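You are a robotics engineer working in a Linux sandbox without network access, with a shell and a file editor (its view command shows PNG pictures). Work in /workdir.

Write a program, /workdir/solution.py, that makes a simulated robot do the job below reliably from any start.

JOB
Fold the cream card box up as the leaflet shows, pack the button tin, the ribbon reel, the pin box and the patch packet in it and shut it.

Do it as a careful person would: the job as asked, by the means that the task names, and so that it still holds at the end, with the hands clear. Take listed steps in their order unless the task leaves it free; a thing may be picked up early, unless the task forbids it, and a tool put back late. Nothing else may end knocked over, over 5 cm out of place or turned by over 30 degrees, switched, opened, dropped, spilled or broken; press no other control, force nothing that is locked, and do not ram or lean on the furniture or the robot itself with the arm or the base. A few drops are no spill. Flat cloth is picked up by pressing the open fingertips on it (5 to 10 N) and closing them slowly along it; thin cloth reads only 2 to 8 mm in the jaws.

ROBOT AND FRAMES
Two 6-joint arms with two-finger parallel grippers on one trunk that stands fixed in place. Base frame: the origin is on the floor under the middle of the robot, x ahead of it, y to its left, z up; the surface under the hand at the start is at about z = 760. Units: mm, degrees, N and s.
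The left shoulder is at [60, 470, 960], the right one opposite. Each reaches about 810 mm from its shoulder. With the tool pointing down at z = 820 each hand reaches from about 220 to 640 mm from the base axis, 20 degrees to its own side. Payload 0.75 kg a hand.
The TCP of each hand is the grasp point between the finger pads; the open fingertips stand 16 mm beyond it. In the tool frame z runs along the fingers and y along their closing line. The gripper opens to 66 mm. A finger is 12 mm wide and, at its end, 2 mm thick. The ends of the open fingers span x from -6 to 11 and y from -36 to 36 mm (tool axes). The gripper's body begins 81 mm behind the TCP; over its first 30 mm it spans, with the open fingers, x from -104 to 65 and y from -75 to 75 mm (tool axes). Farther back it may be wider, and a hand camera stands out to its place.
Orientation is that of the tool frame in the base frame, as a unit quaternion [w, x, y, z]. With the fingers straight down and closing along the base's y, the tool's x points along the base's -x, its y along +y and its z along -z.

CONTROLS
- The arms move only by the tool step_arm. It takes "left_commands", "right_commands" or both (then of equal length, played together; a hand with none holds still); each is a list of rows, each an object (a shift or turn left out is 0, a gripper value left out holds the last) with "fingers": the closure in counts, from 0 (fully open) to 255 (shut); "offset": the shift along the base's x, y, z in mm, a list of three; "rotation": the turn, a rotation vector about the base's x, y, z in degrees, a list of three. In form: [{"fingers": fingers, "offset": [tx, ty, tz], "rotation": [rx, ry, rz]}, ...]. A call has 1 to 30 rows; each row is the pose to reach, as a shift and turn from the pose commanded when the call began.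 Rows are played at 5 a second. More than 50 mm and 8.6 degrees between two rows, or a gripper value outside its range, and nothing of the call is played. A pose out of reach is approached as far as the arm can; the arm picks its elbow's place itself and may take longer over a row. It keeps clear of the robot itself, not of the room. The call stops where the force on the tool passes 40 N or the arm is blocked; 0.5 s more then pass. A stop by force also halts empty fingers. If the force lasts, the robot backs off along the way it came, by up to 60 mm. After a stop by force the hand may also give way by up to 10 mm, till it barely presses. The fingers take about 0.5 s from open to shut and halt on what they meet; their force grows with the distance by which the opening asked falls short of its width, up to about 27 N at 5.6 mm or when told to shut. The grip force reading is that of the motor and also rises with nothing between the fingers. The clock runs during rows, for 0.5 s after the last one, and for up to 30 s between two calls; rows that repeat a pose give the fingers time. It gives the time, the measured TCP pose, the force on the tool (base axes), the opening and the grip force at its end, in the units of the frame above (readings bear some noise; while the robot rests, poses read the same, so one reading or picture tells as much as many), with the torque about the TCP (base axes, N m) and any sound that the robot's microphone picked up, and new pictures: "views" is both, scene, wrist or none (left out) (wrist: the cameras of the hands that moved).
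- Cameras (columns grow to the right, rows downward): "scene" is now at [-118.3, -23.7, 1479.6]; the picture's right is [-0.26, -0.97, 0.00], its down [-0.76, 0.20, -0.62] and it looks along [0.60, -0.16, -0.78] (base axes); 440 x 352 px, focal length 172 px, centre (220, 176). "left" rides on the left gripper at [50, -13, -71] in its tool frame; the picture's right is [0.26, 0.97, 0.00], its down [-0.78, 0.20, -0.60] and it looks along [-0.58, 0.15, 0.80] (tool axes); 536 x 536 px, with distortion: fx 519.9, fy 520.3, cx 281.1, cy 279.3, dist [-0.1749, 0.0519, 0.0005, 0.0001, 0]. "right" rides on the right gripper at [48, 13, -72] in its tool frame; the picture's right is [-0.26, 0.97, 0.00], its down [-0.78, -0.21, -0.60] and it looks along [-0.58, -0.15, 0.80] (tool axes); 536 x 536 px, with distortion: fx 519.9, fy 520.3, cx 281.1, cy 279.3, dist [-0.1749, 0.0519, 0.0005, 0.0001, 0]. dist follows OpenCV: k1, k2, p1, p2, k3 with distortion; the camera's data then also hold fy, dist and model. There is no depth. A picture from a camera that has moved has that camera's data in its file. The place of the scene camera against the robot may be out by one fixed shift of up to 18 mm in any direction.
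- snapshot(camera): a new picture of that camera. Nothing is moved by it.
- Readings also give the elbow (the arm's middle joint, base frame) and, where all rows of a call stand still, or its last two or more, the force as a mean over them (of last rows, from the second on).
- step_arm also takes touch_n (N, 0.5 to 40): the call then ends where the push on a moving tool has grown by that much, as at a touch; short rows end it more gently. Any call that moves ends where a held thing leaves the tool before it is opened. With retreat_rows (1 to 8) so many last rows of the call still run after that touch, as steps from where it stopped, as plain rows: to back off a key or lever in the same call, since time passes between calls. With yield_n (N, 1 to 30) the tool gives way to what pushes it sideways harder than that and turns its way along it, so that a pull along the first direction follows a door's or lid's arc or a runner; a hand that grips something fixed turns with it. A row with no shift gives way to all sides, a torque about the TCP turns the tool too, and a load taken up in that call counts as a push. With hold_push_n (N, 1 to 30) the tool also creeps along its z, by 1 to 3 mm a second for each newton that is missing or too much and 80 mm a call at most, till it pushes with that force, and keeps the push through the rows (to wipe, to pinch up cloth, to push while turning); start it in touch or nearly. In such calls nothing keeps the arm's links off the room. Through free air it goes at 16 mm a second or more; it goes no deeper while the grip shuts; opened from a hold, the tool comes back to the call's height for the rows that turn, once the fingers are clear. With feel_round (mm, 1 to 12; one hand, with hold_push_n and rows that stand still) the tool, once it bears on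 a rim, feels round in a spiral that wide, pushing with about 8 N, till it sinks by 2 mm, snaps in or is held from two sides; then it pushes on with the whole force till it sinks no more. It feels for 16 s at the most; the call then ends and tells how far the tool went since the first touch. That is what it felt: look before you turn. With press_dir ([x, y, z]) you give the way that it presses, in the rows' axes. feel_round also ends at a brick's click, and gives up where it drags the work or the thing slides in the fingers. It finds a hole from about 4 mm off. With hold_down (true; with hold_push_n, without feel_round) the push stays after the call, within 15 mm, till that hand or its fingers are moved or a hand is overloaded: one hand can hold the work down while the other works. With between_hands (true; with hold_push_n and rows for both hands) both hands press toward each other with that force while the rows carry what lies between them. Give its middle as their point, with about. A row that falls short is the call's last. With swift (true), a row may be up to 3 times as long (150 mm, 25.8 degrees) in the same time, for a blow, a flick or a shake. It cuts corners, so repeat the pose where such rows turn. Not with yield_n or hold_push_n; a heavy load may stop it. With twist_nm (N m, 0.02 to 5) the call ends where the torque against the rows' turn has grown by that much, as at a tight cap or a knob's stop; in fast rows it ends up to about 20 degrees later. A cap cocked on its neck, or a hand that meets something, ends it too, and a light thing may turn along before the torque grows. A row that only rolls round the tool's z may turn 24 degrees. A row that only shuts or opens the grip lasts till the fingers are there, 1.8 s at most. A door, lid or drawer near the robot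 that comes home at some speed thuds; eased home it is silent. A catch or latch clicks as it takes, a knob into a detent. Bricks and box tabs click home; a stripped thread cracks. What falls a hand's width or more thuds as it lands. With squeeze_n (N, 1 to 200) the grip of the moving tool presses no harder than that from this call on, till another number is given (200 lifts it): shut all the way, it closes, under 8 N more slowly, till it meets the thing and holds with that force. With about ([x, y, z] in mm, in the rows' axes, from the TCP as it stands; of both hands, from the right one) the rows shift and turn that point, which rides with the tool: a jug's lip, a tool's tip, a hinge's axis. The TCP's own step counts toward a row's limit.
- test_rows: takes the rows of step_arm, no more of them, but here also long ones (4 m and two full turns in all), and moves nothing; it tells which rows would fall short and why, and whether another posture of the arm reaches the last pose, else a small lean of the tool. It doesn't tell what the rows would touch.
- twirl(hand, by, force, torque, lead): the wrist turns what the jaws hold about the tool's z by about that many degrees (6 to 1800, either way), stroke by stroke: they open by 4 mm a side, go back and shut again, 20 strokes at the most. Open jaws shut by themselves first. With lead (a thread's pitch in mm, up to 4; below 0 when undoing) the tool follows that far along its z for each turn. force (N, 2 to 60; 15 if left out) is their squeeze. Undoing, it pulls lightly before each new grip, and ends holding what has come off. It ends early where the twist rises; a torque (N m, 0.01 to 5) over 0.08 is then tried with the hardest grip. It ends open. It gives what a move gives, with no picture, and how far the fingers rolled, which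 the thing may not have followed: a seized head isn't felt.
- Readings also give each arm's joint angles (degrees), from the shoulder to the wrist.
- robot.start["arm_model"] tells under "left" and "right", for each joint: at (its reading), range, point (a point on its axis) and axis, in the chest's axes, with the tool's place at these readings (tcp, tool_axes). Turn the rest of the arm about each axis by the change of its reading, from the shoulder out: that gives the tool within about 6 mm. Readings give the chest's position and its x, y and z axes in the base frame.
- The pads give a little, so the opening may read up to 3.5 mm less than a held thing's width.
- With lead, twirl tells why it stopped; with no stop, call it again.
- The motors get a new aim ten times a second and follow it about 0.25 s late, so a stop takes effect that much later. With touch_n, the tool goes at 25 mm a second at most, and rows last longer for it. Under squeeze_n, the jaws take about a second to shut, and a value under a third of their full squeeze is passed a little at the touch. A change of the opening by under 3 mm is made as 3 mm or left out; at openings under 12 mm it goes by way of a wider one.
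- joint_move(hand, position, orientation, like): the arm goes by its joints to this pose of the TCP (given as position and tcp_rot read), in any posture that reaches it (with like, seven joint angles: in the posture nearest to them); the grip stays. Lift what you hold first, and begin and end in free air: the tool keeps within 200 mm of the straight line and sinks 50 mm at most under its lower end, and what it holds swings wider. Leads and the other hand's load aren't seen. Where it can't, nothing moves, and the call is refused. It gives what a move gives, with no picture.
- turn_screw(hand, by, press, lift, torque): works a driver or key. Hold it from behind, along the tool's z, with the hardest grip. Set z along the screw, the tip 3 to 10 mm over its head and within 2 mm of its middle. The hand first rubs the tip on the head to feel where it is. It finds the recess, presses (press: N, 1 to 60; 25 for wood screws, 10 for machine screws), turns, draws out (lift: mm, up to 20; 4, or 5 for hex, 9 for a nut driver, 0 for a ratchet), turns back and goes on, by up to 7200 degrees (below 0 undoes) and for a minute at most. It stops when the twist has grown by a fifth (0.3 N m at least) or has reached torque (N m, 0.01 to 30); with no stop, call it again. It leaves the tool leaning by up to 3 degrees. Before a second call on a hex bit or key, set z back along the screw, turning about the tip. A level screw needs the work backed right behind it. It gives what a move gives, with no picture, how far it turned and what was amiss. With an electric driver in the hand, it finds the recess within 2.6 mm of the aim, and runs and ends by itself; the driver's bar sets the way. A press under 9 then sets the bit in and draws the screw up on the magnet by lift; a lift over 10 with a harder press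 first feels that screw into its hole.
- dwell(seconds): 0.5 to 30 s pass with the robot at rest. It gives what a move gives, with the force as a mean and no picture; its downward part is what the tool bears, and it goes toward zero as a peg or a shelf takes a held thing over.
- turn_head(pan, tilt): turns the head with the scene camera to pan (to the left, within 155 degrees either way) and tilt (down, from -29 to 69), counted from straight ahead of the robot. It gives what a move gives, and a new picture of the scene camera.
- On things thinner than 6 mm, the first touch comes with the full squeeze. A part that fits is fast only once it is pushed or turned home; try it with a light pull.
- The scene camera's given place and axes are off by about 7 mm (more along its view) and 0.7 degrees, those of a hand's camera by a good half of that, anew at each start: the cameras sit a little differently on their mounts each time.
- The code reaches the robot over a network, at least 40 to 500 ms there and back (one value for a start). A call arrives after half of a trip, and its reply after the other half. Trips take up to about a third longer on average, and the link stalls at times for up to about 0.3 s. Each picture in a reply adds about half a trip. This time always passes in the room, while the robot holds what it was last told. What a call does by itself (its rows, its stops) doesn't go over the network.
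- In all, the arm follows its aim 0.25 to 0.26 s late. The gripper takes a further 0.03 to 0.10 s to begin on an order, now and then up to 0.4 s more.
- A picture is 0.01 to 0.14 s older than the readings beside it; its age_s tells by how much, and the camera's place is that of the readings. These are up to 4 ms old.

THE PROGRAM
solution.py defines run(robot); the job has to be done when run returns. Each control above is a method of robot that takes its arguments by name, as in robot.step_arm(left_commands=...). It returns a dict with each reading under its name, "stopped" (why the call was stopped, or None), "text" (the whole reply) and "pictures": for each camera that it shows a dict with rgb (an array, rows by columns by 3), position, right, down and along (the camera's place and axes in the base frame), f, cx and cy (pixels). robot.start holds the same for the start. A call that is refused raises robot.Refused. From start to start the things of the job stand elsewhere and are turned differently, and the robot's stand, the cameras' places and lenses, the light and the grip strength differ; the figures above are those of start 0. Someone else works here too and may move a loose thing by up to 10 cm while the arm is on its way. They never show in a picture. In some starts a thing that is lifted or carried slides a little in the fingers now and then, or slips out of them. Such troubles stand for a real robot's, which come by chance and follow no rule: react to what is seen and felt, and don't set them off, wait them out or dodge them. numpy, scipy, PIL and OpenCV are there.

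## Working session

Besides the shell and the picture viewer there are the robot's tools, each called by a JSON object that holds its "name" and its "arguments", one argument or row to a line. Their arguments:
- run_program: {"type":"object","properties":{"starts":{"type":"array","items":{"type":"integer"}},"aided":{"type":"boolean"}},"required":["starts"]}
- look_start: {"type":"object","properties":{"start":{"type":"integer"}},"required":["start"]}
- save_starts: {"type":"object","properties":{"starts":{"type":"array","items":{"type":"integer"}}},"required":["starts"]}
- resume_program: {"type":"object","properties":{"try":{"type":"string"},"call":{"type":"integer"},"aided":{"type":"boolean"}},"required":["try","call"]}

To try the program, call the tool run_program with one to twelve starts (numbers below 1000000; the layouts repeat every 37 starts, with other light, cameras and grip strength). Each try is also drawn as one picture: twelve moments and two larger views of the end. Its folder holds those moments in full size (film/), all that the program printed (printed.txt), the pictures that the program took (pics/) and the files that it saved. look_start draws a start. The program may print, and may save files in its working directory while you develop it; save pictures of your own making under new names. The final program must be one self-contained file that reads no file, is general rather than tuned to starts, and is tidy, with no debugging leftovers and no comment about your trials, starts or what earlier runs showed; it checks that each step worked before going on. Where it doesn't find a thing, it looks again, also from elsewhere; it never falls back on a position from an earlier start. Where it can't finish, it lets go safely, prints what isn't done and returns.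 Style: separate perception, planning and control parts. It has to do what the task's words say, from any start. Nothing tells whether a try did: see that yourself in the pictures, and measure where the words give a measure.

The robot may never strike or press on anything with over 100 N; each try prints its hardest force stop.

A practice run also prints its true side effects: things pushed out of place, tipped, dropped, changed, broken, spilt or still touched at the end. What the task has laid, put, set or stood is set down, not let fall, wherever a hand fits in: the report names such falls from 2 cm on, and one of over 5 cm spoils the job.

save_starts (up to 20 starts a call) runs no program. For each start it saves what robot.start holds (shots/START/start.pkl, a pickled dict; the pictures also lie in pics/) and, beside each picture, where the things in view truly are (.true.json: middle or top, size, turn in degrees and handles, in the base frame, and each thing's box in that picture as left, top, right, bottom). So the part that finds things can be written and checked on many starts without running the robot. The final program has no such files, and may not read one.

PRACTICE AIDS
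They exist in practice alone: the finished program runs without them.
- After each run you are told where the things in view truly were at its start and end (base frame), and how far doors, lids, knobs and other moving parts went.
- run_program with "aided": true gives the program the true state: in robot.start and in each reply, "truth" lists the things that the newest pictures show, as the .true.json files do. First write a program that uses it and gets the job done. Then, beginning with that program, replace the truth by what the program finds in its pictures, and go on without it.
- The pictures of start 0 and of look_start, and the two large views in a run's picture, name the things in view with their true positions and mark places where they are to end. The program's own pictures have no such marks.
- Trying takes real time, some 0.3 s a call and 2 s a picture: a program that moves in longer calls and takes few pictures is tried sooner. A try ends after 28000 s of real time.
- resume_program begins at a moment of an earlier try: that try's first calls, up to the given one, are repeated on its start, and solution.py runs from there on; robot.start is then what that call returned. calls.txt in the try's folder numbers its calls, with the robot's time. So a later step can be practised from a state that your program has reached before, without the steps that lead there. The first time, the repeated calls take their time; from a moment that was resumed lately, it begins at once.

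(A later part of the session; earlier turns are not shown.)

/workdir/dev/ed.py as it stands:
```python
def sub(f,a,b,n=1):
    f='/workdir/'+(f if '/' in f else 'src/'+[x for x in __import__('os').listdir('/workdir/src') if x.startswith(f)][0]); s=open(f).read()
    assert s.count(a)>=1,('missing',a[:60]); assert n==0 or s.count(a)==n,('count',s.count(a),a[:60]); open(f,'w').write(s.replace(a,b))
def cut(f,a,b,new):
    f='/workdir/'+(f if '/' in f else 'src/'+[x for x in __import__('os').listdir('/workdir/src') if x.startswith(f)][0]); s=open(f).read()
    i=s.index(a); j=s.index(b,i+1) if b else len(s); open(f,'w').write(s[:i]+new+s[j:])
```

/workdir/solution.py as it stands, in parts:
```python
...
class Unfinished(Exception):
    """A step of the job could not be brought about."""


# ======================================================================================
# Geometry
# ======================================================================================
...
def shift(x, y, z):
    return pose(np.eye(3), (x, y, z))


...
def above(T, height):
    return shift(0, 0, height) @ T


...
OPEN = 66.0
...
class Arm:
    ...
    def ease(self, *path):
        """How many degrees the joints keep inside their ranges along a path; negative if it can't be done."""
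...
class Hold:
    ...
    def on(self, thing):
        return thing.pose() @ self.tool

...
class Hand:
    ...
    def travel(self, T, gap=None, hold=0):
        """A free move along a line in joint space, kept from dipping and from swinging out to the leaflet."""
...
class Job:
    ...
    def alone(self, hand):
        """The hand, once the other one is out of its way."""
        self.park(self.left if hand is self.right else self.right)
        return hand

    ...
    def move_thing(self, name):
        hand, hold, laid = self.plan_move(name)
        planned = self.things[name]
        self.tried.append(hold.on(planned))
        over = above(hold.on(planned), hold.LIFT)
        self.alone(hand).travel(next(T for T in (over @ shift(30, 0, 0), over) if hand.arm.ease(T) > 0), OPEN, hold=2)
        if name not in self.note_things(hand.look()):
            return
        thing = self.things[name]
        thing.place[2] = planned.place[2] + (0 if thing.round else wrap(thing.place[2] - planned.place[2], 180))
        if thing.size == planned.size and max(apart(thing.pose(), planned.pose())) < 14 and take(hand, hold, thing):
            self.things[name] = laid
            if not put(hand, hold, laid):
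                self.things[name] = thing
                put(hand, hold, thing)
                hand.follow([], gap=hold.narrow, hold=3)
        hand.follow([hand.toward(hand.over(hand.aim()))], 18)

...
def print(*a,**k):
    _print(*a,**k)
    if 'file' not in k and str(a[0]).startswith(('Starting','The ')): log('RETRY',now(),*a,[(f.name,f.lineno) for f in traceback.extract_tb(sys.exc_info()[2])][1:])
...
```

View /workdir/v/a.png

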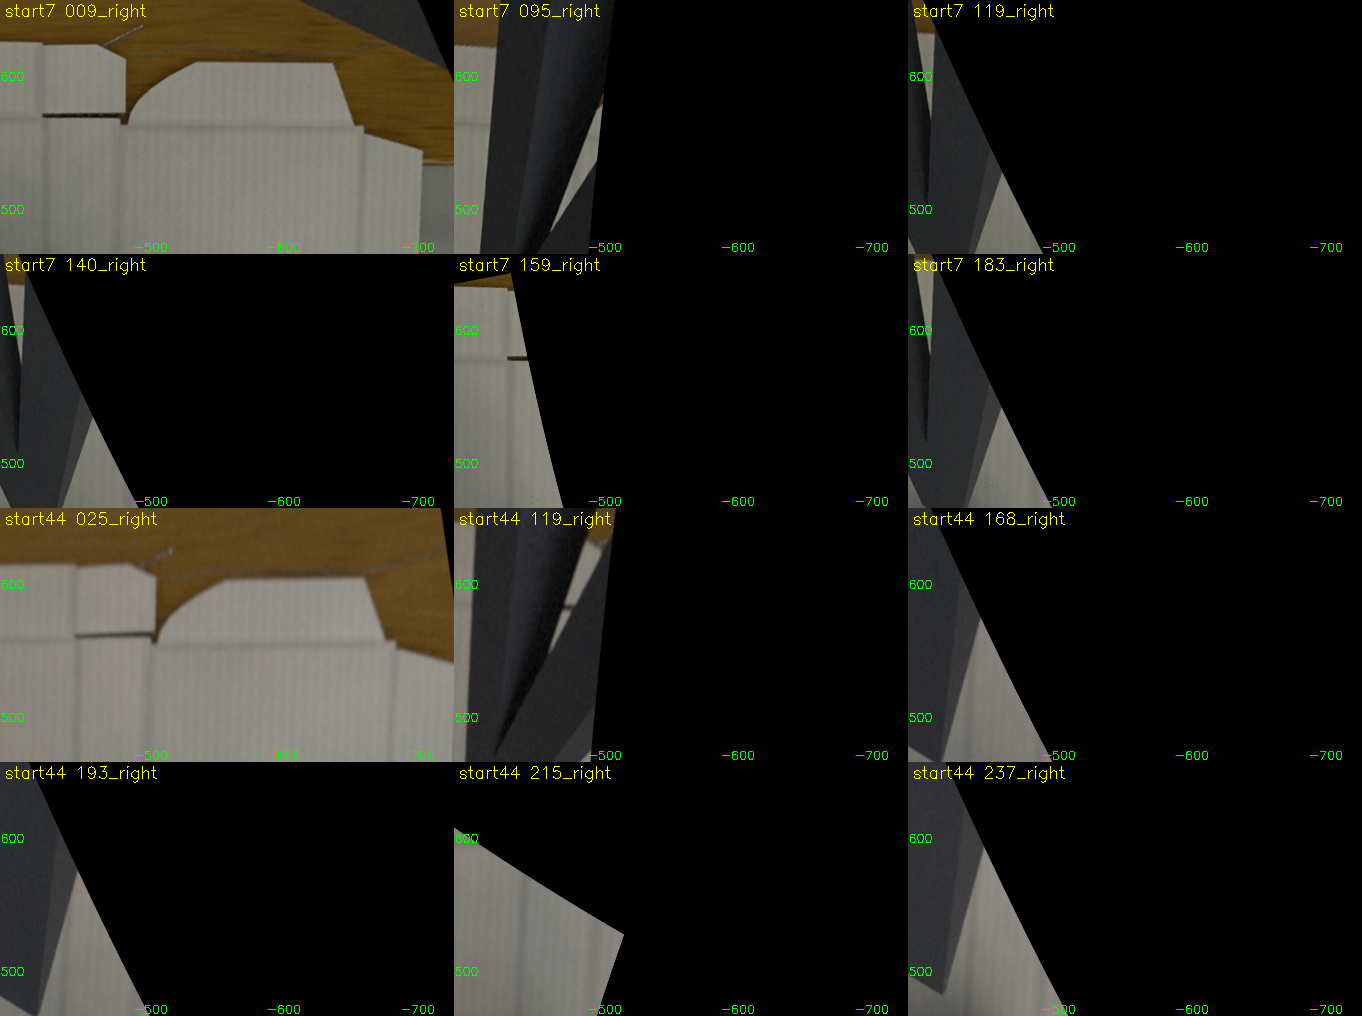

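```bash
cd /workdir; grep -n "next(" src/*.py | cut -c1-170; grep -n "Refused" src/*.py | cut -c1-150; sed -n 1,75p src/d_control.py
```

```text
src/a_geometry.py:304:        return next((NAMES.index(other) for other in among if inside(PANELS[other][3], *point)), -1)
src/d_control.py:212:        return next((step for step in steps if self.arm.ease(step) > -3), steps[-1])
src/e_job.py:329:        self.alone(hand).travel(next(T for T in (over @ shift(30, 0, 0), over) if hand.arm.ease(T) > 0), OPEN, hold=2)
src/e_job.py:35:        except (Unfinished, self.link.robot.Refused) as reason:
src/e_job.py:464:            except (Unfinished, self.link.robot.Refused) as reason:
src/e_job.py:475:    except (Unfinished, robot.Refused) as reason:


# ======================================================================================
# Control
# ======================================================================================

class Link:
    """The robot, and its newest reply."""

    def __init__(self, robot):
        self.robot = robot
        self.reply = robot.start
        self.clicks = 0
        self.hands = []

    def call(self, control, **arguments):
        reply = getattr(self.robot, control)(**arguments)
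        if 'left_position' in reply:
            self.reply = reply
        self.clicks += sum(line.count('click') for line in re.findall('heard.*', reply['text']))
        return reply

    def picture(self, camera):
        return self.call('snapshot', camera=camera)['pictures'][camera]


class Hand:
    """Moves one soft arm along true poses: its orders allow for sag, friction and the push that is wanted."""

    def __init__(self, link, side, room):
        self.link, self.side, self.room, self.arm = link, side, room, Arm(side)
        self.q = self.joints()  # what the arm is meant to be at
        self.gap = OPEN
        self.push = np.zeros(3)
        self.slack = np.zeros(6)  # at which end of its friction each joint stands
        self.bias = np.zeros(6)
        self.ordered = forward(side, self.q - SAG * weight_torques(joint_frames(side, self.q)))
        self.in_step = False  # whether the robot's commanded pose is known to be self.ordered
        link.hands.append(self)

    def reading(self, name):
        return self.link.reply[self.side + '_' + name]

    def read_pose(self):
        w, x, y, z = self.reading('tcp_rot')
        return pose(Rotation.from_quat((x, y, z, w)).as_matrix(), self.reading('position'))

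    def joints(self):
        return inverse(self.side, self.read_pose())

    def now(self):
        return self.arm.tool(self.joints())

    def aim(self):
        return self.arm.tool(self.q)

    def opening(self):
        return self.reading('finger_gap')

    def force(self):
        return np.array(self.link.reply.get(self.side + '_mean force', self.reading('wrist_force')))

    def tipping(self):
        """The torque on the hand about the point between its fingertips."""
        return self.reading('moment') - np.cross(self.now()[:3, :3] @ TIP, self.force()) / 1000

    def error(self):
        return apply(self.now(), TIP) - apply(self.aim(), TIP)

    def order(self, q):
        """The pose to command so that the joints come to q and the fingertips push with self.push."""
        chain = joint_frames(self.side, q)
        weight, load = weight_torques(chain), torques(chain, apply(chain[-1], TIP), self.push)
        loaded = 1.7 * np.clip(load / 4, -1, 1)
        self.slack = np.clip(self.slack + 5 * (q - self.q) + np.clip(0.15 * load, -0.4, 0.4),
```

```bash
cd /workdir; cat > dev/p2.py <<'E'
from ed import *
sub('d','''        reply = getattr(self.robot, control)(**arguments)
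''','''        try:
            reply = getattr(self.robot, control)(**arguments)
        except self.robot.Refused as reason:
            raise Unfinished('the robot refuses a call: %s' % reason) from reason
''')
sub('a','''    """A step of the job could not be brought about."""
''','''    """A step of the job could not be brought about."""


SETBACKS = (Unfinished, ValueError)  # a fit that has no solution raises the latter
''')
sub('e','except (Unfinished, self.link.robot.Refused) as','except SETBACKS as',2)
sub('e','except (Unfinished, robot.Refused) as','except SETBACKS as')
sub('e','''        over = above(hold.on(planned), hold.LIFT)
        self.alone(hand).travel(next(T for T in (over @ shift(30, 0, 0), over) if hand.arm.ease(T) > 0), OPEN, hold=2)
''','''        over = above(hold.on(planned), hold.LIFT)
        facing = over @ shift(30, 0, 0)
        self.alone(hand).travel(facing if hand.arm.ease(facing) > 0 else over, OPEN, hold=2)
''')
E
cd dev; python3 p2.py; cd ..; awk 'length>120{print FILENAME":"FNR": "length}' src/*.py; cat src/[a-e]_*.py > solution.py; python3 -c "
import importlib.util as u
s=u.spec_from_file_location('s','solution.py'); m=u.module_from_spec(s); s.loader.exec_module(m); print('ok')"; cp solution.py dev/plain_108.py; diff dev/plain_106.py solution.py | grep -c '^[<>]'; sed -n '/def survey_lid/,/def finish/p' solution.py
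```

```text
ok
71
    def survey_lid(self):
        self.survey(self.alone(self.right), 0, 30, least=0.64, find=find_shut_box)

    def press_lid(self):
        T, gap = across(self.box, 0, (40, 54), (88, 54))
        self.room.height = 110.0
        self.right.travel(self.right.over(T), gap)
        self.right.servo([above(T, 8)], 8, tries=1)
        self.right.servo([T], 2, limit=10, tries=2)
        self.right.relax()
        self.right.rise()

    def tuck_flap(self):
        self.swing_lid()
        held = Box(self.box.pose)  # as the right hand has seen it
        self.box.pose = held.pose @ shift(0, 4, 0)  # which draws it forward a little
        self.lid_follows(held, may_stay=False)
        for depth in (6, 9, 3, 6, 12):
            self.lead_flap(held, depth)
            if not self.lid_follows(held):
                break
        self.leave_lid(held)

    def shut(self):
        if self.box.closure() < 155:
            self.tuck_flap()
        self.survey_lid()
        for _ in range(4):
            if 155 < self.box.closure() < 178:
                self.press_lid()
                self.survey_lid()
        if self.box.closure() < 175:
            raise Unfinished('the lid does not stay down')

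    def finish(self):
```

{"name": "run_program", "arguments": {
  "starts": [53,57,59,68,42,47,51,54,55,56,58,61],
  "aided": false
}}

```text
start 53: the program ran to its end; ended at 2530 s after 1339 calls; force stops 2, the hardest at 43 N; side effects: none; picture: runs/108_start53/film.png
truly, at the start (base frame, mm): cream card box middle [377.0, -151.0, 761.0], turned -179.0 degrees; button tin middle [409.0, 155.0, 774.0], turned 165.0 degrees; cream card box inside top [377.0, -153.0, 763.0], turned -179.0 degrees; ribbon reel middle [348.0, 260.0, 774.0], turned 165.0 degrees; pin box middle [326.0, 177.0, 773.0], turned 165.0 degrees; patch packet middle [431.0, 238.0, 774.0], turned 165.0 degrees; cream card box right front ear middle [252.0, -37.0, 761.0], turned to 0.0 degrees (shut 90.0, open 0.0); cream card box right side middle [254.0, -154.0, 761.0], turned to 0.0 degrees (shut 90.0, open 0.0); cream card box front wall middle [374.0, -34.0, 761.0], turned to -0.0 degrees (shut 90.0, open 0.0); cream card box wall top middle [373.0, -5.0, 761.0], turned to -0.0 degrees (shut 90.0, open 0.0); cream card box inner wall middle [372.0, 23.0, 761.0], turned to -0.0 degrees (shut 90.0, open 0.0); wooden tray middle [379.0, 208.0, 766.0], turned 165.0 degrees; cream card box right back ear middle [257.0, -271.0, 761.0], turned to 0.0 degrees (shut 90.0, open 0.0); cream card box left front ear middle [496.0, -31.0, 761.0], turned to -0.0 degrees (shut 90.0, open 0.0); cream card box back wall middle [379.0, -269.0, 761.0], turned to -0.0 degrees (shut 90.0, open 0.0); cream card box left side middle [499.0, -148.0, 761.0], turned to -0.0 degrees (shut 90.0, open 0.0)
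truly, at the end (base frame, mm): cream card box middle [387.0, -203.0, 761.0], turned 174.0 degrees; wooden tray middle [379.0, 208.0, 766.0], turned 165.0 degrees; blue shorts middle [319.0, 541.0, 791.0], its own corners (two of the hem, then the upper outer ends) [[270.0, 557.0, 761.0], [312.0, 441.0, 761.0], [353.0, 490.0, 761.0], [350.0, 535.0, 761.0]], the middle of its top edge [412.0, 571.0, 765.0], 26% lying open; cream card box back wall middle [378.0, -295.0, 787.0], turned to 87.5 degrees (shut 90.0, open 0.0); wrist strap middle [526.0, -630.0, 762.0]; red t-shirt middle [536.0, 550.0, 792.0], its own corners (two of the hem, then the upper outer ends) [[457.0, 546.0, 761.0], [529.0, 554.0, 761.0], [585.0, 452.0, 761.0], [481.0, 627.0, 761.0]], the middle of its top edge [620.0, 528.0, 765.0], 20% lying open; charging cable plug middle [575.0, -648.0, 763.0], turned -54.0 degrees; cream card box lid middle [387.0, -210.0, 813.0], turned to 92.3 degrees (shut 90.0, open 0.0); handwritten list middle [644.0, 277.0, 760.0], its own corners [[517.0, 291.0, 760.0], [588.0, 162.0, 760.0], [772.0, 262.0, 760.0], [701.0, 392.0, 760.0]], 100% lying open; cream card box left lid wing middle [475.0, -216.0, 793.0], turned to 98.7 degrees (shut 90.0, open 0.0); cream card box right side middle [291.0, -193.0, 787.0], turned to 89.7 degrees (shut 90.0, open 0.0); cream card box left side middle [483.0, -213.0, 787.0], turned to 90.1 degrees (shut 90.0, open 0.0); power bank middle [611.0, -715.0, 772.0], turned -101.0 degrees
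truly, parts that move: cream card box right front ear turns from 90 (shut) to 0 (open) degrees: 0 at the start, -8.2 to 151.7 on the way, 89.6 at the end; cream card box right side turns from 90 (shut) to 0 (open) degrees: 0 at the start, 0 to 138.6 on the way, 89.7 at the end; cream card box front wall turns from 90 (shut) to 0 (open) degrees: -0 at the start, -0.1 to 92.1 on the way, 89.5 at the end; cream card box wall top turns from 90 (shut) to 0 (open) degrees: -0 at the start, -0.2 to 84.7 on the way, 83 at the end; cream card box inner wall turns from 90 (shut) to 0 (open) degrees: -0 at the start, -0 to 149.3 on the way, 96.2 at the end; cream card box right back ear turns from 90 (shut) to 0 (open) degrees: 0 at the start, -8.2 to 164.1 on the way, 89.4 at the end; cream card box left front ear turns from 90 (shut) to 0 (open) degrees: -0 at the start, -43.2 to 143.8 on the way, 89.6 at the end; cream card box back wall turns from 90 (shut) to 0 (open) degrees: -0 at the start, -2.3 to 90.5 on the way, 87.5 at the end

start 57: the program ran to its end; ended at 2543 s after 1318 calls; force stops 1, the hardest at 40 N; side effects: none; picture: runs/108_start57/film.png
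truly, at the start (base frame, mm): cream card box middle [435.0, -357.0, 761.0], turned 180.0 degrees; button tin middle [426.0, 103.0, 774.0], turned -98.0 degrees; cream card box inside top [435.0, -359.0, 763.0], turned 180.0 degrees; ribbon reel middle [329.0, 30.0, 774.0], turned -98.0 degrees; pin box middle [415.0, 18.0, 773.0], turned -98.0 degrees; patch packet middle [341.0, 115.0, 774.0], turned -98.0 degrees; cream card box right front ear middle [314.0, -238.0, 761.0], turned to -0.0 degrees (shut 90.0, open 0.0); cream card box inner wall middle [436.0, -182.0, 761.0], turned to -0.0 degrees (shut 90.0, open 0.0); cream card box wall top middle [436.0, -211.0, 761.0], turned to -0.0 degrees (shut 90.0, open 0.0); cream card box front wall middle [436.0, -240.0, 761.0], turned to -0.0 degrees (shut 90.0, open 0.0); wooden tray middle [378.0, 67.0, 766.0], turned -98.0 degrees; cream card box right side middle [313.0, -356.0, 761.0], turned to 0.0 degrees (shut 90.0, open 0.0); cream card box left front ear middle [558.0, -240.0, 761.0], turned to -0.0 degrees (shut 90.0, open 0.0); blue shorts middle [369.0, 341.0, 791.0], its own corners (two of the hem, then the upper outer ends) [[320.0, 357.0, 761.0], [362.0, 241.0, 761.0], [403.0, 290.0, 761.0], [400.0, 335.0, 761.0]], the middle of its top edge [462.0, 371.0, 765.0], 26% lying open; cream card box right back ear middle [312.0, -473.0, 761.0], turned to 0.0 degrees (shut 90.0, open 0.0); cream card box left side middle [557.0, -358.0, 761.0], turned to -0.0 degrees (shut 90.0, open 0.0)
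truly, at the end (base frame, mm): cream card box middle [393.0, -210.0, 761.0], turned 174.0 degrees; blue shorts middle [369.0, 341.0, 791.0], its own corners (two of the hem, then the upper outer ends) [[320.0, 357.0, 761.0], [362.0, 241.0, 761.0], [403.0, 290.0, 761.0], [400.0, 335.0, 761.0]], the middle of its top edge [462.0, 371.0, 765.0], 26% lying open; cream card box back wall middle [383.0, -303.0, 787.0], turned to 87.5 degrees (shut 90.0, open 0.0); red t-shirt middle [586.0, 350.0, 792.0], its own corners (two of the hem, then the upper outer ends) [[507.0, 346.0, 761.0], [579.0, 354.0, 761.0], [635.0, 252.0, 761.0], [531.0, 427.0, 761.0]], the middle of its top edge [670.0, 328.0, 765.0], 20% lying open; cream card box lid middle [392.0, -218.0, 813.0], turned to 92.3 degrees (shut 90.0, open 0.0); wooden tray middle [378.0, 67.0, 766.0], turned -98.0 degrees; cream card box right lid wing middle [303.0, -205.0, 793.0], turned to 97.3 degrees (shut 90.0, open 0.0); cream card box right side middle [296.0, -200.0, 787.0], turned to 89.3 degrees (shut 90.0, open 0.0); cream card box left lid wing middle [481.0, -223.0, 793.0], turned to 98.8 degrees (shut 90.0, open 0.0); cream card box left side middle [488.0, -220.0, 787.0], turned to 91.0 degrees (shut 90.0, open 0.0)
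truly, parts that move: cream card box right front ear turns from 90 (shut) to 0 (open) degrees: -0 at the start, -8.8 to 150.7 on the way, 89.6 at the end; cream card box inner wall turns from 90 (shut) to 0 (open) degrees: -0 at the start, -0 to 150.3 on the way, 97.4 at the end; cream card box wall top turns from 90 (shut) to 0 (open) degrees: -0 at the start, -0.1 to 83.2 on the way, 81.7 at the end; cream card box front wall turns from 90 (shut) to 0 (open) degrees: -0 at the start, -0.1 to 91.9 on the way, 89.5 at the end; cream card box right side turns from 90 (shut) to 0 (open) degrees: 0 at the start, 0 to 139.2 on the way, 89.3 at the end; cream card box left front ear turns from 90 (shut) to 0 (open) degrees: -0 at the start, -54.3 to 145 on the way, 89.6 at the end; cream card box right back ear turns from 90 (shut) to 0 (open) degrees: 0 at the start, -8.7 to 168.5 on the way, 89.4 at the end; cream card box left side turns from 90 (shut) to 0 (open) degrees: -0 at the start, -0 to 153.7 on the way, 91 at the end

start 59: the program ran to its end; ended at 2377 s after 1328 calls; force stops 3, the hardest at 43 N; side effects: none; picture: runs/108_start59/film.png
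truly, at the start (base frame, mm): cream card box middle [450.0, -258.0, 761.0], turned 178.0 degrees; button tin middle [466.0, 130.0, 774.0], turned -96.0 degrees; cream card box inside top [450.0, -260.0, 763.0], turned 178.0 degrees; ribbon reel middle [370.0, 55.0, 774.0], turned -96.0 degrees; pin box middle [456.0, 45.0, 773.0], turned -96.0 degrees; patch packet middle [380.0, 140.0, 774.0], turned -96.0 degrees; cream card box right side middle [328.0, -254.0, 761.0], turned to 0.0 degrees (shut 90.0, open 0.0); cream card box right front ear middle [332.0, -137.0, 761.0], turned to -0.0 degrees (shut 90.0, open 0.0); cream card box right back ear middle [324.0, -371.0, 761.0], turned to 0.0 degrees (shut 90.0, open 0.0); cream card box front wall middle [454.0, -141.0, 761.0], turned to -0.0 degrees (shut 90.0, open 0.0); cream card box wall top middle [455.0, -112.0, 761.0], turned to 0.0 degrees (shut 90.0, open 0.0); cream card box back wall middle [446.0, -376.0, 761.0], turned to -0.0 degrees (shut 90.0, open 0.0); cream card box inner wall middle [456.0, -84.0, 761.0], turned to 0.0 degrees (shut 90.0, open 0.0); wooden tray middle [418.0, 93.0, 766.0], turned -96.0 degrees; cream card box left side middle [572.0, -262.0, 761.0], turned to -0.0 degrees (shut 90.0, open 0.0); cream card box right lid wing middle [330.0, -487.0, 761.0], turned to 0.0 degrees (shut 90.0, open 0.0)
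truly, at the end (base frame, mm): cream card box middle [411.0, -200.0, 761.0], turned 175.0 degrees; blue shorts middle [369.0, 441.0, 791.0], its own corners (two of the hem, then the upper outer ends) [[320.0, 457.0, 761.0], [362.0, 342.0, 761.0], [403.0, 390.0, 761.0], [400.0, 435.0, 761.0]], the middle of its top edge [462.0, 471.0, 765.0], 26% lying open; cream card box back wall middle [403.0, -293.0, 787.0], turned to 87.6 degrees (shut 90.0, open 0.0); red t-shirt middle [586.0, 451.0, 792.0], its own corners (two of the hem, then the upper outer ends) [[507.0, 446.0, 761.0], [579.0, 455.0, 761.0], [635.0, 352.0, 761.0], [531.0, 527.0, 761.0]], the middle of its top edge [670.0, 428.0, 765.0], 20% lying open; wooden tray middle [418.0, 93.0, 766.0], turned -96.0 degrees; cream card box lid middle [411.0, -207.0, 812.0], turned to 92.5 degrees (shut 90.0, open 0.0); cream card box right side middle [315.0, -192.0, 787.0], turned to 89.5 degrees (shut 90.0, open 0.0); wrist strap middle [576.0, -730.0, 762.0]; cream card box left lid wing middle [499.0, -212.0, 793.0], turned to 98.6 degrees (shut 90.0, open 0.0); cream card box left side middle [507.0, -209.0, 787.0], turned to 89.5 degrees (shut 90.0, open 0.0)
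truly, parts that move: cream card box right side turns from 90 (shut) to 0 (open) degrees: 0 at the start, 0 to 145.5 on the way, 89.5 at the end; cream card box right front ear turns from 90 (shut) to 0 (open) degrees: -0 at the start, -23.7 to 150.8 on the way, 89.6 at the end; cream card box right back ear turns from 90 (shut) to 0 (open) degrees: 0 at the start, -23.7 to 168.8 on the way, 89.4 at the end; cream card box front wall turns from 90 (shut) to 0 (open) degrees: -0 at the start, -0.1 to 91.8 on the way, 89.4 at the end; cream card box wall top turns from 90 (shut) to 0 (open) degrees: 0 at the start, -0.1 to 90.3 on the way, 88.7 at the end; cream card box back wall turns from 90 (shut) to 0 (open) degrees: -0 at the start, -2 to 90.5 on the way, 87.6 at the end; cream card box inner wall turns from 90 (shut) to 0 (open) degrees: 0 at the start, 0 to 153 on the way, 90.5 at the end; cream card box left side turns from 90 (shut) to 0 (open) degrees: -0 at the start, -0 to 152.3 on the way, 89.5 at the end
Starting a step again: the right hand met something on its way.
The right hand stays where it is: the right hand met something on its way.

start 68: the program ran to its end; ended at 2332 s after 1274 calls; force stops 1, the hardest at 40 N; side effects: none; picture: runs/108_start68/film.png
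truly, at the start (base frame, mm): cream card box middle [367.0, -157.0, 761.0], turned -178.0 degrees; button tin middle [439.0, 234.0, 774.0], turned -77.0 degrees; cream card box inside top [367.0, -159.0, 763.0], turned -178.0 degrees; ribbon reel middle [375.0, 131.0, 774.0], turned -77.0 degrees; pin box middle [459.0, 151.0, 773.0], turned -77.0 degrees; patch packet middle [355.0, 214.0, 774.0], turned -77.0 degrees; wooden tray middle [407.0, 182.0, 766.0], turned -77.0 degrees; cream card box front wall middle [362.0, -40.0, 761.0], turned to -0.0 degrees (shut 90.0, open 0.0); cream card box right side middle [245.0, -162.0, 761.0], turned to -0.0 degrees (shut 90.0, open 0.0); cream card box wall top middle [361.0, -11.0, 761.0], turned to -0.0 degrees (shut 90.0, open 0.0); cream card box right front ear middle [240.0, -45.0, 761.0], turned to 0.0 degrees (shut 90.0, open 0.0); cream card box inner wall middle [360.0, 17.0, 761.0], turned to 0.0 degrees (shut 90.0, open 0.0); cream card box left side middle [489.0, -152.0, 761.0], turned to 0.0 degrees (shut 90.0, open 0.0); cream card box back wall middle [372.0, -275.0, 761.0], turned to -0.0 degrees (shut 90.0, open 0.0); cream card box left front ear middle [484.0, -35.0, 761.0], turned to -0.0 degrees (shut 90.0, open 0.0); cream card box right back ear middle [250.0, -279.0, 761.0], turned to 0.0 degrees (shut 90.0, open 0.0)
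truly, at the end (base frame, mm): cream card box middle [393.0, -204.0, 761.0], turned 175.0 degrees; wooden tray middle [407.0, 182.0, 766.0], turned -76.0 degrees; blue shorts middle [369.0, 541.0, 791.0], its own corners (two of the hem, then the upper outer ends) [[320.0, 557.0, 761.0], [362.0, 441.0, 761.0], [403.0, 490.0, 761.0], [400.0, 535.0, 761.0]], the middle of its top edge [462.0, 571.0, 765.0], 26% lying open; cream card box back wall middle [385.0, -297.0, 787.0], turned to 87.5 degrees (shut 90.0, open 0.0); wrist strap middle [576.0, -630.0, 762.0]; cream card box lid middle [392.0, -211.0, 813.0], turned to 92.2 degrees (shut 90.0, open 0.0); red t-shirt middle [586.0, 550.0, 792.0], its own corners (two of the hem, then the upper outer ends) [[507.0, 546.0, 761.0], [579.0, 554.0, 761.0], [635.0, 452.0, 761.0], [531.0, 627.0, 761.0]], the middle of its top edge [670.0, 528.0, 765.0], 20% lying open; cream card box right side middle [296.0, -196.0, 787.0], turned to 89.6 degrees (shut 90.0, open 0.0); cream card box left lid wing middle [481.0, -216.0, 793.0], turned to 98.2 degrees (shut 90.0, open 0.0); cream card box left side middle [488.0, -213.0, 787.0], turned to 91.0 degrees (shut 90.0, open 0.0)
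truly, parts that move: cream card box front wall turns from 90 (shut) to 0 (open) degrees: -0 at the start, -0.2 to 92.3 on the way, 89.5 at the end; cream card box right side turns from 90 (shut) to 0 (open) degrees: -0 at the start, -0 to 146.3 on the way, 89.6 at the end; cream card box wall top turns from 90 (shut) to 0 (open) degrees: -0 at the start, -0.3 to 81.9 on the way, 80.5 at the end; cream card box right front ear turns from 90 (shut) to 0 (open) degrees: 0 at the start, -23 to 149.5 on the way, 89.6 at the end; cream card box inner wall turns from 90 (shut) to 0 (open) degrees: 0 at the start, 0 to 149.5 on the way, 98.6 at the end; cream card box left side turns from 90 (shut) to 0 (open) degrees: 0 at the start, 0 to 146.9 on the way, 91 at the end; cream card box back wall turns from 90 (shut) to 0 (open) degrees: -0 at the start, -3.3 to 90.6 on the way, 87.5 at the end; cream card box left front ear turns from 90 (shut) to 0 (open) degrees: -0 at the start, -25.4 to 143.1 on the way, 89.6 at the end

start 42: the program ran to its end; ended at 2876 s after 1477 calls; force stops 4, the hardest at 44 N; side effects: none; picture: runs/108_start42/film.png
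truly, at the start (base frame, mm): cream card box middle [445.0, -250.0, 761.0], turned 180.0 degrees; button tin middle [423.0, 169.0, 774.0], turned -93.0 degrees; cream card box inside top [445.0, -252.0, 763.0], turned 180.0 degrees; ribbon reel middle [333.0, 87.0, 774.0], turned -93.0 degrees; pin box middle [419.0, 83.0, 773.0], turned -93.0 degrees; patch packet middle [337.0, 173.0, 774.0], turned -93.0 degrees; wooden tray middle [378.0, 128.0, 766.0], turned -93.0 degrees; cream card box right front ear middle [323.0, -133.0, 761.0], turned to -0.0 degrees (shut 90.0, open 0.0); cream card box right side middle [323.0, -250.0, 761.0], turned to 0.0 degrees (shut 90.0, open 0.0); cream card box front wall middle [445.0, -133.0, 761.0], turned to -0.0 degrees (shut 90.0, open 0.0); cream card box wall top middle [445.0, -104.0, 761.0], turned to 0.0 degrees (shut 90.0, open 0.0); cream card box inner wall middle [445.0, -76.0, 761.0], turned to 0.0 degrees (shut 90.0, open 0.0); cream card box right back ear middle [323.0, -367.0, 761.0], turned to 0.0 degrees (shut 90.0, open 0.0); cream card box back wall middle [445.0, -368.0, 761.0], turned to -0.0 degrees (shut 90.0, open 0.0); cream card box left front ear middle [567.0, -133.0, 761.0], turned to -0.0 degrees (shut 90.0, open 0.0)
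truly, at the end (base frame, mm): cream card box middle [398.0, -215.0, 761.0], turned 173.0 degrees; blue shorts middle [369.0, 441.0, 791.0], its own corners (two of the hem, then the upper outer ends) [[320.0, 457.0, 761.0], [362.0, 342.0, 761.0], [403.0, 390.0, 761.0], [400.0, 435.0, 761.0]], the middle of its top edge [462.0, 471.0, 765.0], 26% lying open; cream card box back wall middle [386.0, -307.0, 787.0], turned to 87.6 degrees (shut 90.0, open 0.0); wooden tray middle [378.0, 128.0, 766.0], turned -93.0 degrees; red t-shirt middle [586.0, 451.0, 792.0], its own corners (two of the hem, then the upper outer ends) [[507.0, 446.0, 761.0], [579.0, 455.0, 761.0], [635.0, 352.0, 761.0], [531.0, 527.0, 761.0]], the middle of its top edge [670.0, 428.0, 765.0], 20% lying open; cream card box lid middle [397.0, -222.0, 811.0], turned to 93.1 degrees (shut 90.0, open 0.0); cream card box right lid wing middle [309.0, -207.0, 791.0], turned to 97.5 degrees (shut 90.0, open 0.0); cream card box left lid wing middle [486.0, -230.0, 792.0], turned to 99.2 degrees (shut 90.0, open 0.0); cream card box right side middle [302.0, -203.0, 787.0], turned to 89.9 degrees (shut 90.0, open 0.0); wrist strap middle [576.0, -730.0, 762.0]; cream card box left side middle [494.0, -227.0, 787.0], turned to 89.4 degrees (shut 90.0, open 0.0)
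truly, parts that move: cream card box right front ear turns from 90 (shut) to 0 (open) degrees: -0 at the start, -31.4 to 151.2 on the way, 89.6 at the end; cream card box right side turns from 90 (shut) to 0 (open) degrees: 0 at the start, 0 to 149.2 on the way, 89.9 at the end; cream card box front wall turns from 90 (shut) to 0 (open) degrees: -0 at the start, -0.1 to 91 on the way, 89.5 at the end; cream card box wall top turns from 90 (shut) to 0 (open) degrees: 0 at the start, -0.4 to 81 on the way, 80 at the end; cream card box inner wall turns from 90 (shut) to 0 (open) degrees: 0 at the start, 0 to 155 on the way, 99.1 at the end; cream card box right back ear turns from 90 (shut) to 0 (open) degrees: 0 at the start, -31.8 to 167.9 on the way, 89.5 at the end; cream card box back wall turns from 90 (shut) to 0 (open) degrees: -0 at the start, -2.8 to 90.5 on the way, 87.6 at the end; cream card box left front ear turns from 90 (shut) to 0 (open) degrees: -0 at the start, -16.5 to 145.6 on the way, 89.6 at the end

start 47: the program ran to its end; ended at 3131 s after 1440 calls; force stops 4, the hardest at 44 N; side effects: none; picture: runs/108_start47/film.png
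truly, at the start (base frame, mm): cream card box middle [394.0, -154.0, 761.0], turned 169.0 degrees; button tin middle [445.0, 169.0, 774.0], turned -175.0 degrees; cream card box inside top [394.0, -155.0, 763.0], turned 169.0 degrees; ribbon reel middle [353.0, 248.0, 774.0], turned -175.0 degrees; pin box middle [359.0, 163.0, 773.0], turned -175.0 degrees; patch packet middle [438.0, 255.0, 774.0], turned -175.0 degrees; cream card box right side middle [274.0, -131.0, 761.0], turned to 0.0 degrees (shut 90.0, open 0.0); cream card box right front ear middle [297.0, -15.0, 761.0], turned to -0.0 degrees (shut 90.0, open 0.0); cream card box front wall middle [416.0, -38.0, 761.0], turned to -0.0 degrees (shut 90.0, open 0.0); cream card box wall top middle [422.0, -10.0, 761.0], turned to -0.0 degrees (shut 90.0, open 0.0); cream card box inner wall middle [427.0, 18.0, 761.0], turned to -0.0 degrees (shut 90.0, open 0.0); wooden tray middle [399.0, 209.0, 766.0], turned -175.0 degrees; cream card box right back ear middle [253.0, -245.0, 761.0], turned to 0.0 degrees (shut 90.0, open 0.0); cream card box back wall middle [372.0, -269.0, 761.0], turned to -0.0 degrees (shut 90.0, open 0.0); cream card box left side middle [514.0, -177.0, 761.0], turned to 0.0 degrees (shut 90.0, open 0.0); cream card box left front ear middle [536.0, -61.0, 761.0], turned to -0.0 degrees (shut 90.0, open 0.0)
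truly, at the end (base frame, mm): cream card box middle [385.0, -209.0, 761.0], turned 177.0 degrees; wooden tray middle [399.0, 209.0, 766.0], turned -175.0 degrees; blue shorts middle [369.0, 541.0, 791.0], its own corners (two of the hem, then the upper outer ends) [[320.0, 557.0, 761.0], [362.0, 441.0, 761.0], [403.0, 490.0, 761.0], [400.0, 535.0, 761.0]], the middle of its top edge [462.0, 571.0, 765.0], 26% lying open; cream card box back wall middle [379.0, -302.0, 787.0], turned to 87.6 degrees (shut 90.0, open 0.0); cream card box lid middle [384.0, -216.0, 812.0], turned to 92.4 degrees (shut 90.0, open 0.0); wrist strap middle [576.0, -630.0, 762.0]; cream card box right lid wing middle [297.0, -207.0, 793.0], turned to 100.8 degrees (shut 90.0, open 0.0); cream card box right side middle [288.0, -203.0, 787.0], turned to 89.8 degrees (shut 90.0, open 0.0); cream card box left lid wing middle [473.0, -218.0, 793.0], turned to 100.4 degrees (shut 90.0, open 0.0); red t-shirt middle [586.0, 550.0, 792.0], its own corners (two of the hem, then the upper outer ends) [[507.0, 546.0, 761.0], [579.0, 554.0, 761.0], [635.0, 452.0, 761.0], [531.0, 627.0, 761.0]], the middle of its top edge [670.0, 528.0, 765.0], 20% lying open; cream card box left side middle [481.0, -215.0, 787.0], turned to 89.3 degrees (shut 90.0, open 0.0)
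truly, parts that move: cream card box right side turns from 90 (shut) to 0 (open) degrees: 0 at the start, 0 to 147.6 on the way, 89.8 at the end; cream card box right front ear turns from 90 (shut) to 0 (open) degrees: -0 at the start, -29.1 to 147.9 on the way, 89.6 at the end; cream card box front wall turns from 90 (shut) to 0 (open) degrees: -0 at the start, -0.1 to 90.6 on the way, 89.5 at the end; cream card box wall top turns from 90 (shut) to 0 (open) degrees: -0 at the start, -0.4 to 80.9 on the way, 79.6 at the end; cream card box inner wall turns from 90 (shut) to 0 (open) degrees: -0 at the start, -0.1 to 150 on the way, 99.5 at the end; cream card box right back ear turns from 90 (shut) to 0 (open) degrees: 0 at the start, -29.4 to 168.7 on the way, 89.5 at the end; cream card box back wall turns from 90 (shut) to 0 (open) degrees: -0 at the start, -2.7 to 90.6 on the way, 87.6 at the end; cream card box left side turns from 90 (shut) to 0 (open) degrees: 0 at the start, 0 to 140.6 on the way, 89.3 at the end

start 51: the program ran to its end; ended at 2450 s after 1296 calls; force stops 2, the hardest at 42 N; side effects: none; picture: runs/108_start51/film.png
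truly, at the start (base frame, mm): cream card box middle [347.0, -204.0, 761.0], turned -175.0 degrees; button tin middle [426.0, 180.0, 774.0], turned -87.0 degrees; cream card box inside top [347.0, -206.0, 763.0], turned -175.0 degrees; ribbon reel middle [344.0, 89.0, 774.0], turned -87.0 degrees; pin box middle [430.0, 94.0, 773.0], turned -87.0 degrees; patch packet middle [340.0, 175.0, 774.0], turned -87.0 degrees; wooden tray middle [385.0, 135.0, 766.0], turned -87.0 degrees; cream card box inner wall middle [333.0, -30.0, 761.0], turned to 0.0 degrees (shut 90.0, open 0.0); cream card box wall top middle [335.0, -58.0, 761.0], turned to -0.0 degrees (shut 90.0, open 0.0); cream card box left front ear middle [459.0, -77.0, 761.0], turned to -0.0 degrees (shut 90.0, open 0.0); cream card box front wall middle [337.0, -87.0, 761.0], turned to -0.0 degrees (shut 90.0, open 0.0); handwritten list middle [644.0, 227.0, 760.0], its own corners [[517.0, 241.0, 760.0], [588.0, 112.0, 760.0], [772.0, 212.0, 760.0], [701.0, 342.0, 760.0]], 100% lying open; cream card box right side middle [225.0, -214.0, 761.0], turned to 0.0 degrees (shut 90.0, open 0.0); cream card box right front ear middle [215.0, -97.0, 761.0], turned to 0.0 degrees (shut 90.0, open 0.0); cream card box left side middle [468.0, -194.0, 761.0], turned to 0.0 degrees (shut 90.0, open 0.0); cream card box back wall middle [356.0, -321.0, 761.0], turned to -0.0 degrees (shut 90.0, open 0.0)
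truly, at the end (base frame, mm): cream card box middle [395.0, -208.0, 761.0], turned 174.0 degrees; blue shorts middle [319.0, 491.0, 791.0], its own corners (two of the hem, then the upper outer ends) [[270.0, 507.0, 761.0], [312.0, 391.0, 761.0], [353.0, 440.0, 761.0], [350.0, 485.0, 761.0]], the middle of its top edge [412.0, 521.0, 765.0], 26% lying open; cream card box back wall middle [385.0, -300.0, 787.0], turned to 87.5 degrees (shut 90.0, open 0.0); wooden tray middle [385.0, 135.0, 766.0], turned -87.0 degrees; red t-shirt middle [536.0, 500.0, 792.0], its own corners (two of the hem, then the upper outer ends) [[457.0, 496.0, 761.0], [529.0, 504.0, 761.0], [585.0, 402.0, 761.0], [481.0, 577.0, 761.0]], the middle of its top edge [620.0, 478.0, 765.0], 20% lying open; wrist strap middle [526.0, -680.0, 762.0]; cream card box lid middle [394.0, -215.0, 813.0], turned to 92.0 degrees (shut 90.0, open 0.0); charging cable plug middle [575.0, -698.0, 763.0], turned -54.0 degrees; cream card box right lid wing middle [306.0, -202.0, 793.0], turned to 97.8 degrees (shut 90.0, open 0.0); cream card box left lid wing middle [483.0, -221.0, 794.0], turned to 100.0 degrees (shut 90.0, open 0.0); cream card box right side middle [299.0, -198.0, 787.0], turned to 89.6 degrees (shut 90.0, open 0.0); cream card box left side middle [492.0, -218.0, 787.0], turned to 89.2 degrees (shut 90.0, open 0.0); handwritten list middle [644.0, 227.0, 760.0], its own corners [[517.0, 241.0, 760.0], [588.0, 112.0, 760.0], [772.0, 212.0, 760.0], [701.0, 342.0, 760.0]], 100% lying open; leaflet middle [681.0, -307.0, 893.0], turned -98.0 degrees; power bank middle [611.0, -765.0, 772.0], turned -101.0 degrees
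truly, parts that move: cream card box inner wall turns from 90 (shut) to 0 (open) degrees: 0 at the start, 0 to 151 on the way, 97.5 at the end; cream card box wall top turns from 90 (shut) to 0 (open) degrees: -0 at the start, -0.7 to 83.2 on the way, 81.7 at the end; cream card box left front ear turns from 90 (shut) to 0 (open) degrees: -0 at the start, -10.2 to 142.5 on the way, 89.6 at the end; cream card box front wall turns from 90 (shut) to 0 (open) degrees: -0 at the start, -0.1 to 91.6 on the way, 89.5 at the end; cream card box right side turns from 90 (shut) to 0 (open) degrees: 0 at the start, 0 to 137.3 on the way, 89.6 at the end; cream card box right front ear turns from 90 (shut) to 0 (open) degrees: 0 at the start, -5.1 to 150 on the way, 89.6 at the end; cream card box left side turns from 90 (shut) to 0 (open) degrees: 0 at the start, 0 to 139.4 on the way, 89.2 at the end; cream card box back wall turns from 90 (shut) to 0 (open) degrees: -0 at the start, -2.4 to 90.5 on the way, 87.5 at the end

start 54: the program ran to its end; ended at 3672 s after 1798 calls; force stops 4, the hardest at 43 N; side effects: none; picture: runs/108_start54/film.png
truly, at the start (base frame, mm): cream card box middle [392.0, -303.0, 761.0], turned 174.0 degrees; button tin middle [342.0, 37.0, 774.0], turned 95.0 degrees; cream card box inside top [392.0, -305.0, 763.0], turned 174.0 degrees; ribbon reel middle [420.0, 130.0, 774.0], turned 95.0 degrees; pin box middle [334.0, 123.0, 773.0], turned 95.0 degrees; patch packet middle [427.0, 44.0, 774.0], turned 95.0 degrees; wooden tray middle [381.0, 83.0, 766.0], turned 95.0 degrees; cream card box back wall middle [381.0, -420.0, 761.0], turned to -0.0 degrees (shut 90.0, open 0.0); cream card box right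 side middle [271.0, -291.0, 761.0], turned to 0.0 degrees (shut 90.0, open 0.0); cream card box left side middle [514.0, -315.0, 761.0], turned to -0.0 degrees (shut 90.0, open 0.0); cream card box front wall middle [404.0, -187.0, 761.0], turned to -0.0 degrees (shut 90.0, open 0.0); cream card box wall top middle [407.0, -158.0, 761.0], turned to 0.0 degrees (shut 90.0, open 0.0); cream card box right back ear middle [260.0, -408.0, 761.0], turned to 0.0 degrees (shut 90.0, open 0.0); cream card box left back ear middle [502.0, -432.0, 761.0], turned to 0.0 degrees (shut 90.0, open 0.0); cream card box right front ear middle [283.0, -174.0, 761.0], turned to -0.0 degrees (shut 90.0, open 0.0); cream card box left front ear middle [525.0, -198.0, 761.0], turned to -0.0 degrees (shut 90.0, open 0.0)
truly, at the end (base frame, mm): cream card box middle [387.0, -223.0, 761.0], turned 176.0 degrees; button tin middle [348.0, -260.0, 773.0], turned 155.0 degrees; cream card box inside top [387.0, -224.0, 763.0], turned 176.0 degrees; ribbon reel middle [427.0, -202.0, 773.0], turned 158.0 degrees; pin box middle [352.0, -194.0, 772.0], turned 86.0 degrees; patch packet middle [419.0, -263.0, 773.0], turned -5.0 degrees; cream card box lid flap middle [381.0, -302.0, 979.0], turned to 63.4 degrees (shut 90.0, open 0.0); cream card box lid middle [379.0, -334.0, 887.0], turned to 47.4 degrees (shut 90.0, open 0.0); blue shorts middle [319.0, 391.0, 791.0], its own corners (two of the hem, then the upper outer ends) [[270.0, 407.0, 761.0], [312.0, 291.0, 761.0], [353.0, 340.0, 761.0], [350.0, 385.0, 761.0]], the middle of its top edge [412.0, 421.0, 765.0], 26% lying open; cream card box right lid wing middle [291.0, -307.0, 887.0], turned to 96.9 degrees (shut 90.0, open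 0.0); cream card box left lid wing middle [469.0, -321.0, 887.0], turned to 98.8 degrees (shut 90.0, open 0.0); red t-shirt middle [536.0, 400.0, 792.0], its own corners (two of the hem, then the upper outer ends) [[457.0, 396.0, 761.0], [529.0, 404.0, 761.0], [585.0, 302.0, 761.0], [481.0, 477.0, 761.0]], the middle of its top edge [620.0, 378.0, 765.0], 20% lying open; cream card box back wall middle [379.0, -330.0, 781.0], turned to 50.8 degrees (shut 90.0, open 0.0); cream card box right back ear middle [312.0, -306.0, 787.0], turned to 88.7 degrees (shut 90.0, open 0.0); cream card box left back ear middle [449.0, -316.0, 787.0], turned to 89.0 degrees (shut 90.0, open 0.0); wooden tray middle [381.0, 83.0, 766.0], turned 95.0 degrees
truly, parts that move: cream card box back wall turns from 90 (shut) to 0 (open) degrees: -0 at the start, -7.1 to 90.5 on the way, 50.8 at the end; cream card box right side turns from 90 (shut) to 0 (open) degrees: 0 at the start, 0 to 138.2 on the way, 89.1 at the end; cream card box left side turns from 90 (shut) to 0 (open) degrees: -0 at the start, -0 to 150.9 on the way, 89.7 at the end; cream card box front wall turns from 90 (shut) to 0 (open) degrees: -0 at the start, -0.2 to 105.3 on the way, 59.7 at the end; cream card box wall top turns from 90 (shut) to 0 (open) degrees: 0 at the start, -1.5 to 96.9 on the way, 43.3 at the end; cream card box right back ear turns from 90 (shut) to 0 (open) degrees: 0 at the start, -7.4 to 164.2 on the way, 88.7 at the end; cream card box left back ear turns from 90 (shut) to 0 (open) degrees: 0 at the start, -38.3 to 168.3 on the way, 89 at the end; cream card box right front ear turns from 90 (shut) to 0 (open) degrees: -0 at the start, -7.4 to 154.6 on the way, 87.9 at the end
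Starting a step again: the lid does not stay down.
Not done: shut the box (the box is not seen as it should be).

start 55: the program ran to its end; ended at 2311 s after 1304 calls; force stops 0; side effects: none; picture: runs/108_start55/film.png
truly, at the start (base frame, mm): cream card box middle [416.0, -153.0, 761.0], turned -159.0 degrees; button tin middle [375.0, 130.0, 774.0], turned 102.0 degrees; cream card box inside top [417.0, -155.0, 763.0], turned -159.0 degrees; ribbon reel middle [441.0, 232.0, 774.0], turned 102.0 degrees; pin box middle [357.0, 214.0, 773.0], turned 102.0 degrees; patch packet middle [459.0, 148.0, 774.0], turned 102.0 degrees; cream card box front wall middle [374.0, -44.0, 761.0], turned to -0.0 degrees (shut 90.0, open 0.0); cream card box right front ear middle [260.0, -87.0, 761.0], turned to -0.0 degrees (shut 90.0, open 0.0); cream card box wall top middle [364.0, -17.0, 761.0], turned to 0.0 degrees (shut 90.0, open 0.0); cream card box right side middle [302.0, -197.0, 761.0], turned to 0.0 degrees (shut 90.0, open 0.0); cream card box inner wall middle [353.0, 10.0, 761.0], turned to 0.0 degrees (shut 90.0, open 0.0); wooden tray middle [408.0, 181.0, 766.0], turned 102.0 degrees; cream card box left front ear middle [488.0, 1.0, 761.0], turned to -0.0 degrees (shut 90.0, open 0.0); cream card box left side middle [530.0, -109.0, 761.0], turned to -0.0 degrees (shut 90.0, open 0.0); cream card box right back ear middle [345.0, -306.0, 761.0], turned to 0.0 degrees (shut 90.0, open 0.0); cream card box back wall middle [459.0, -262.0, 761.0], turned to -0.0 degrees (shut 90.0, open 0.0)
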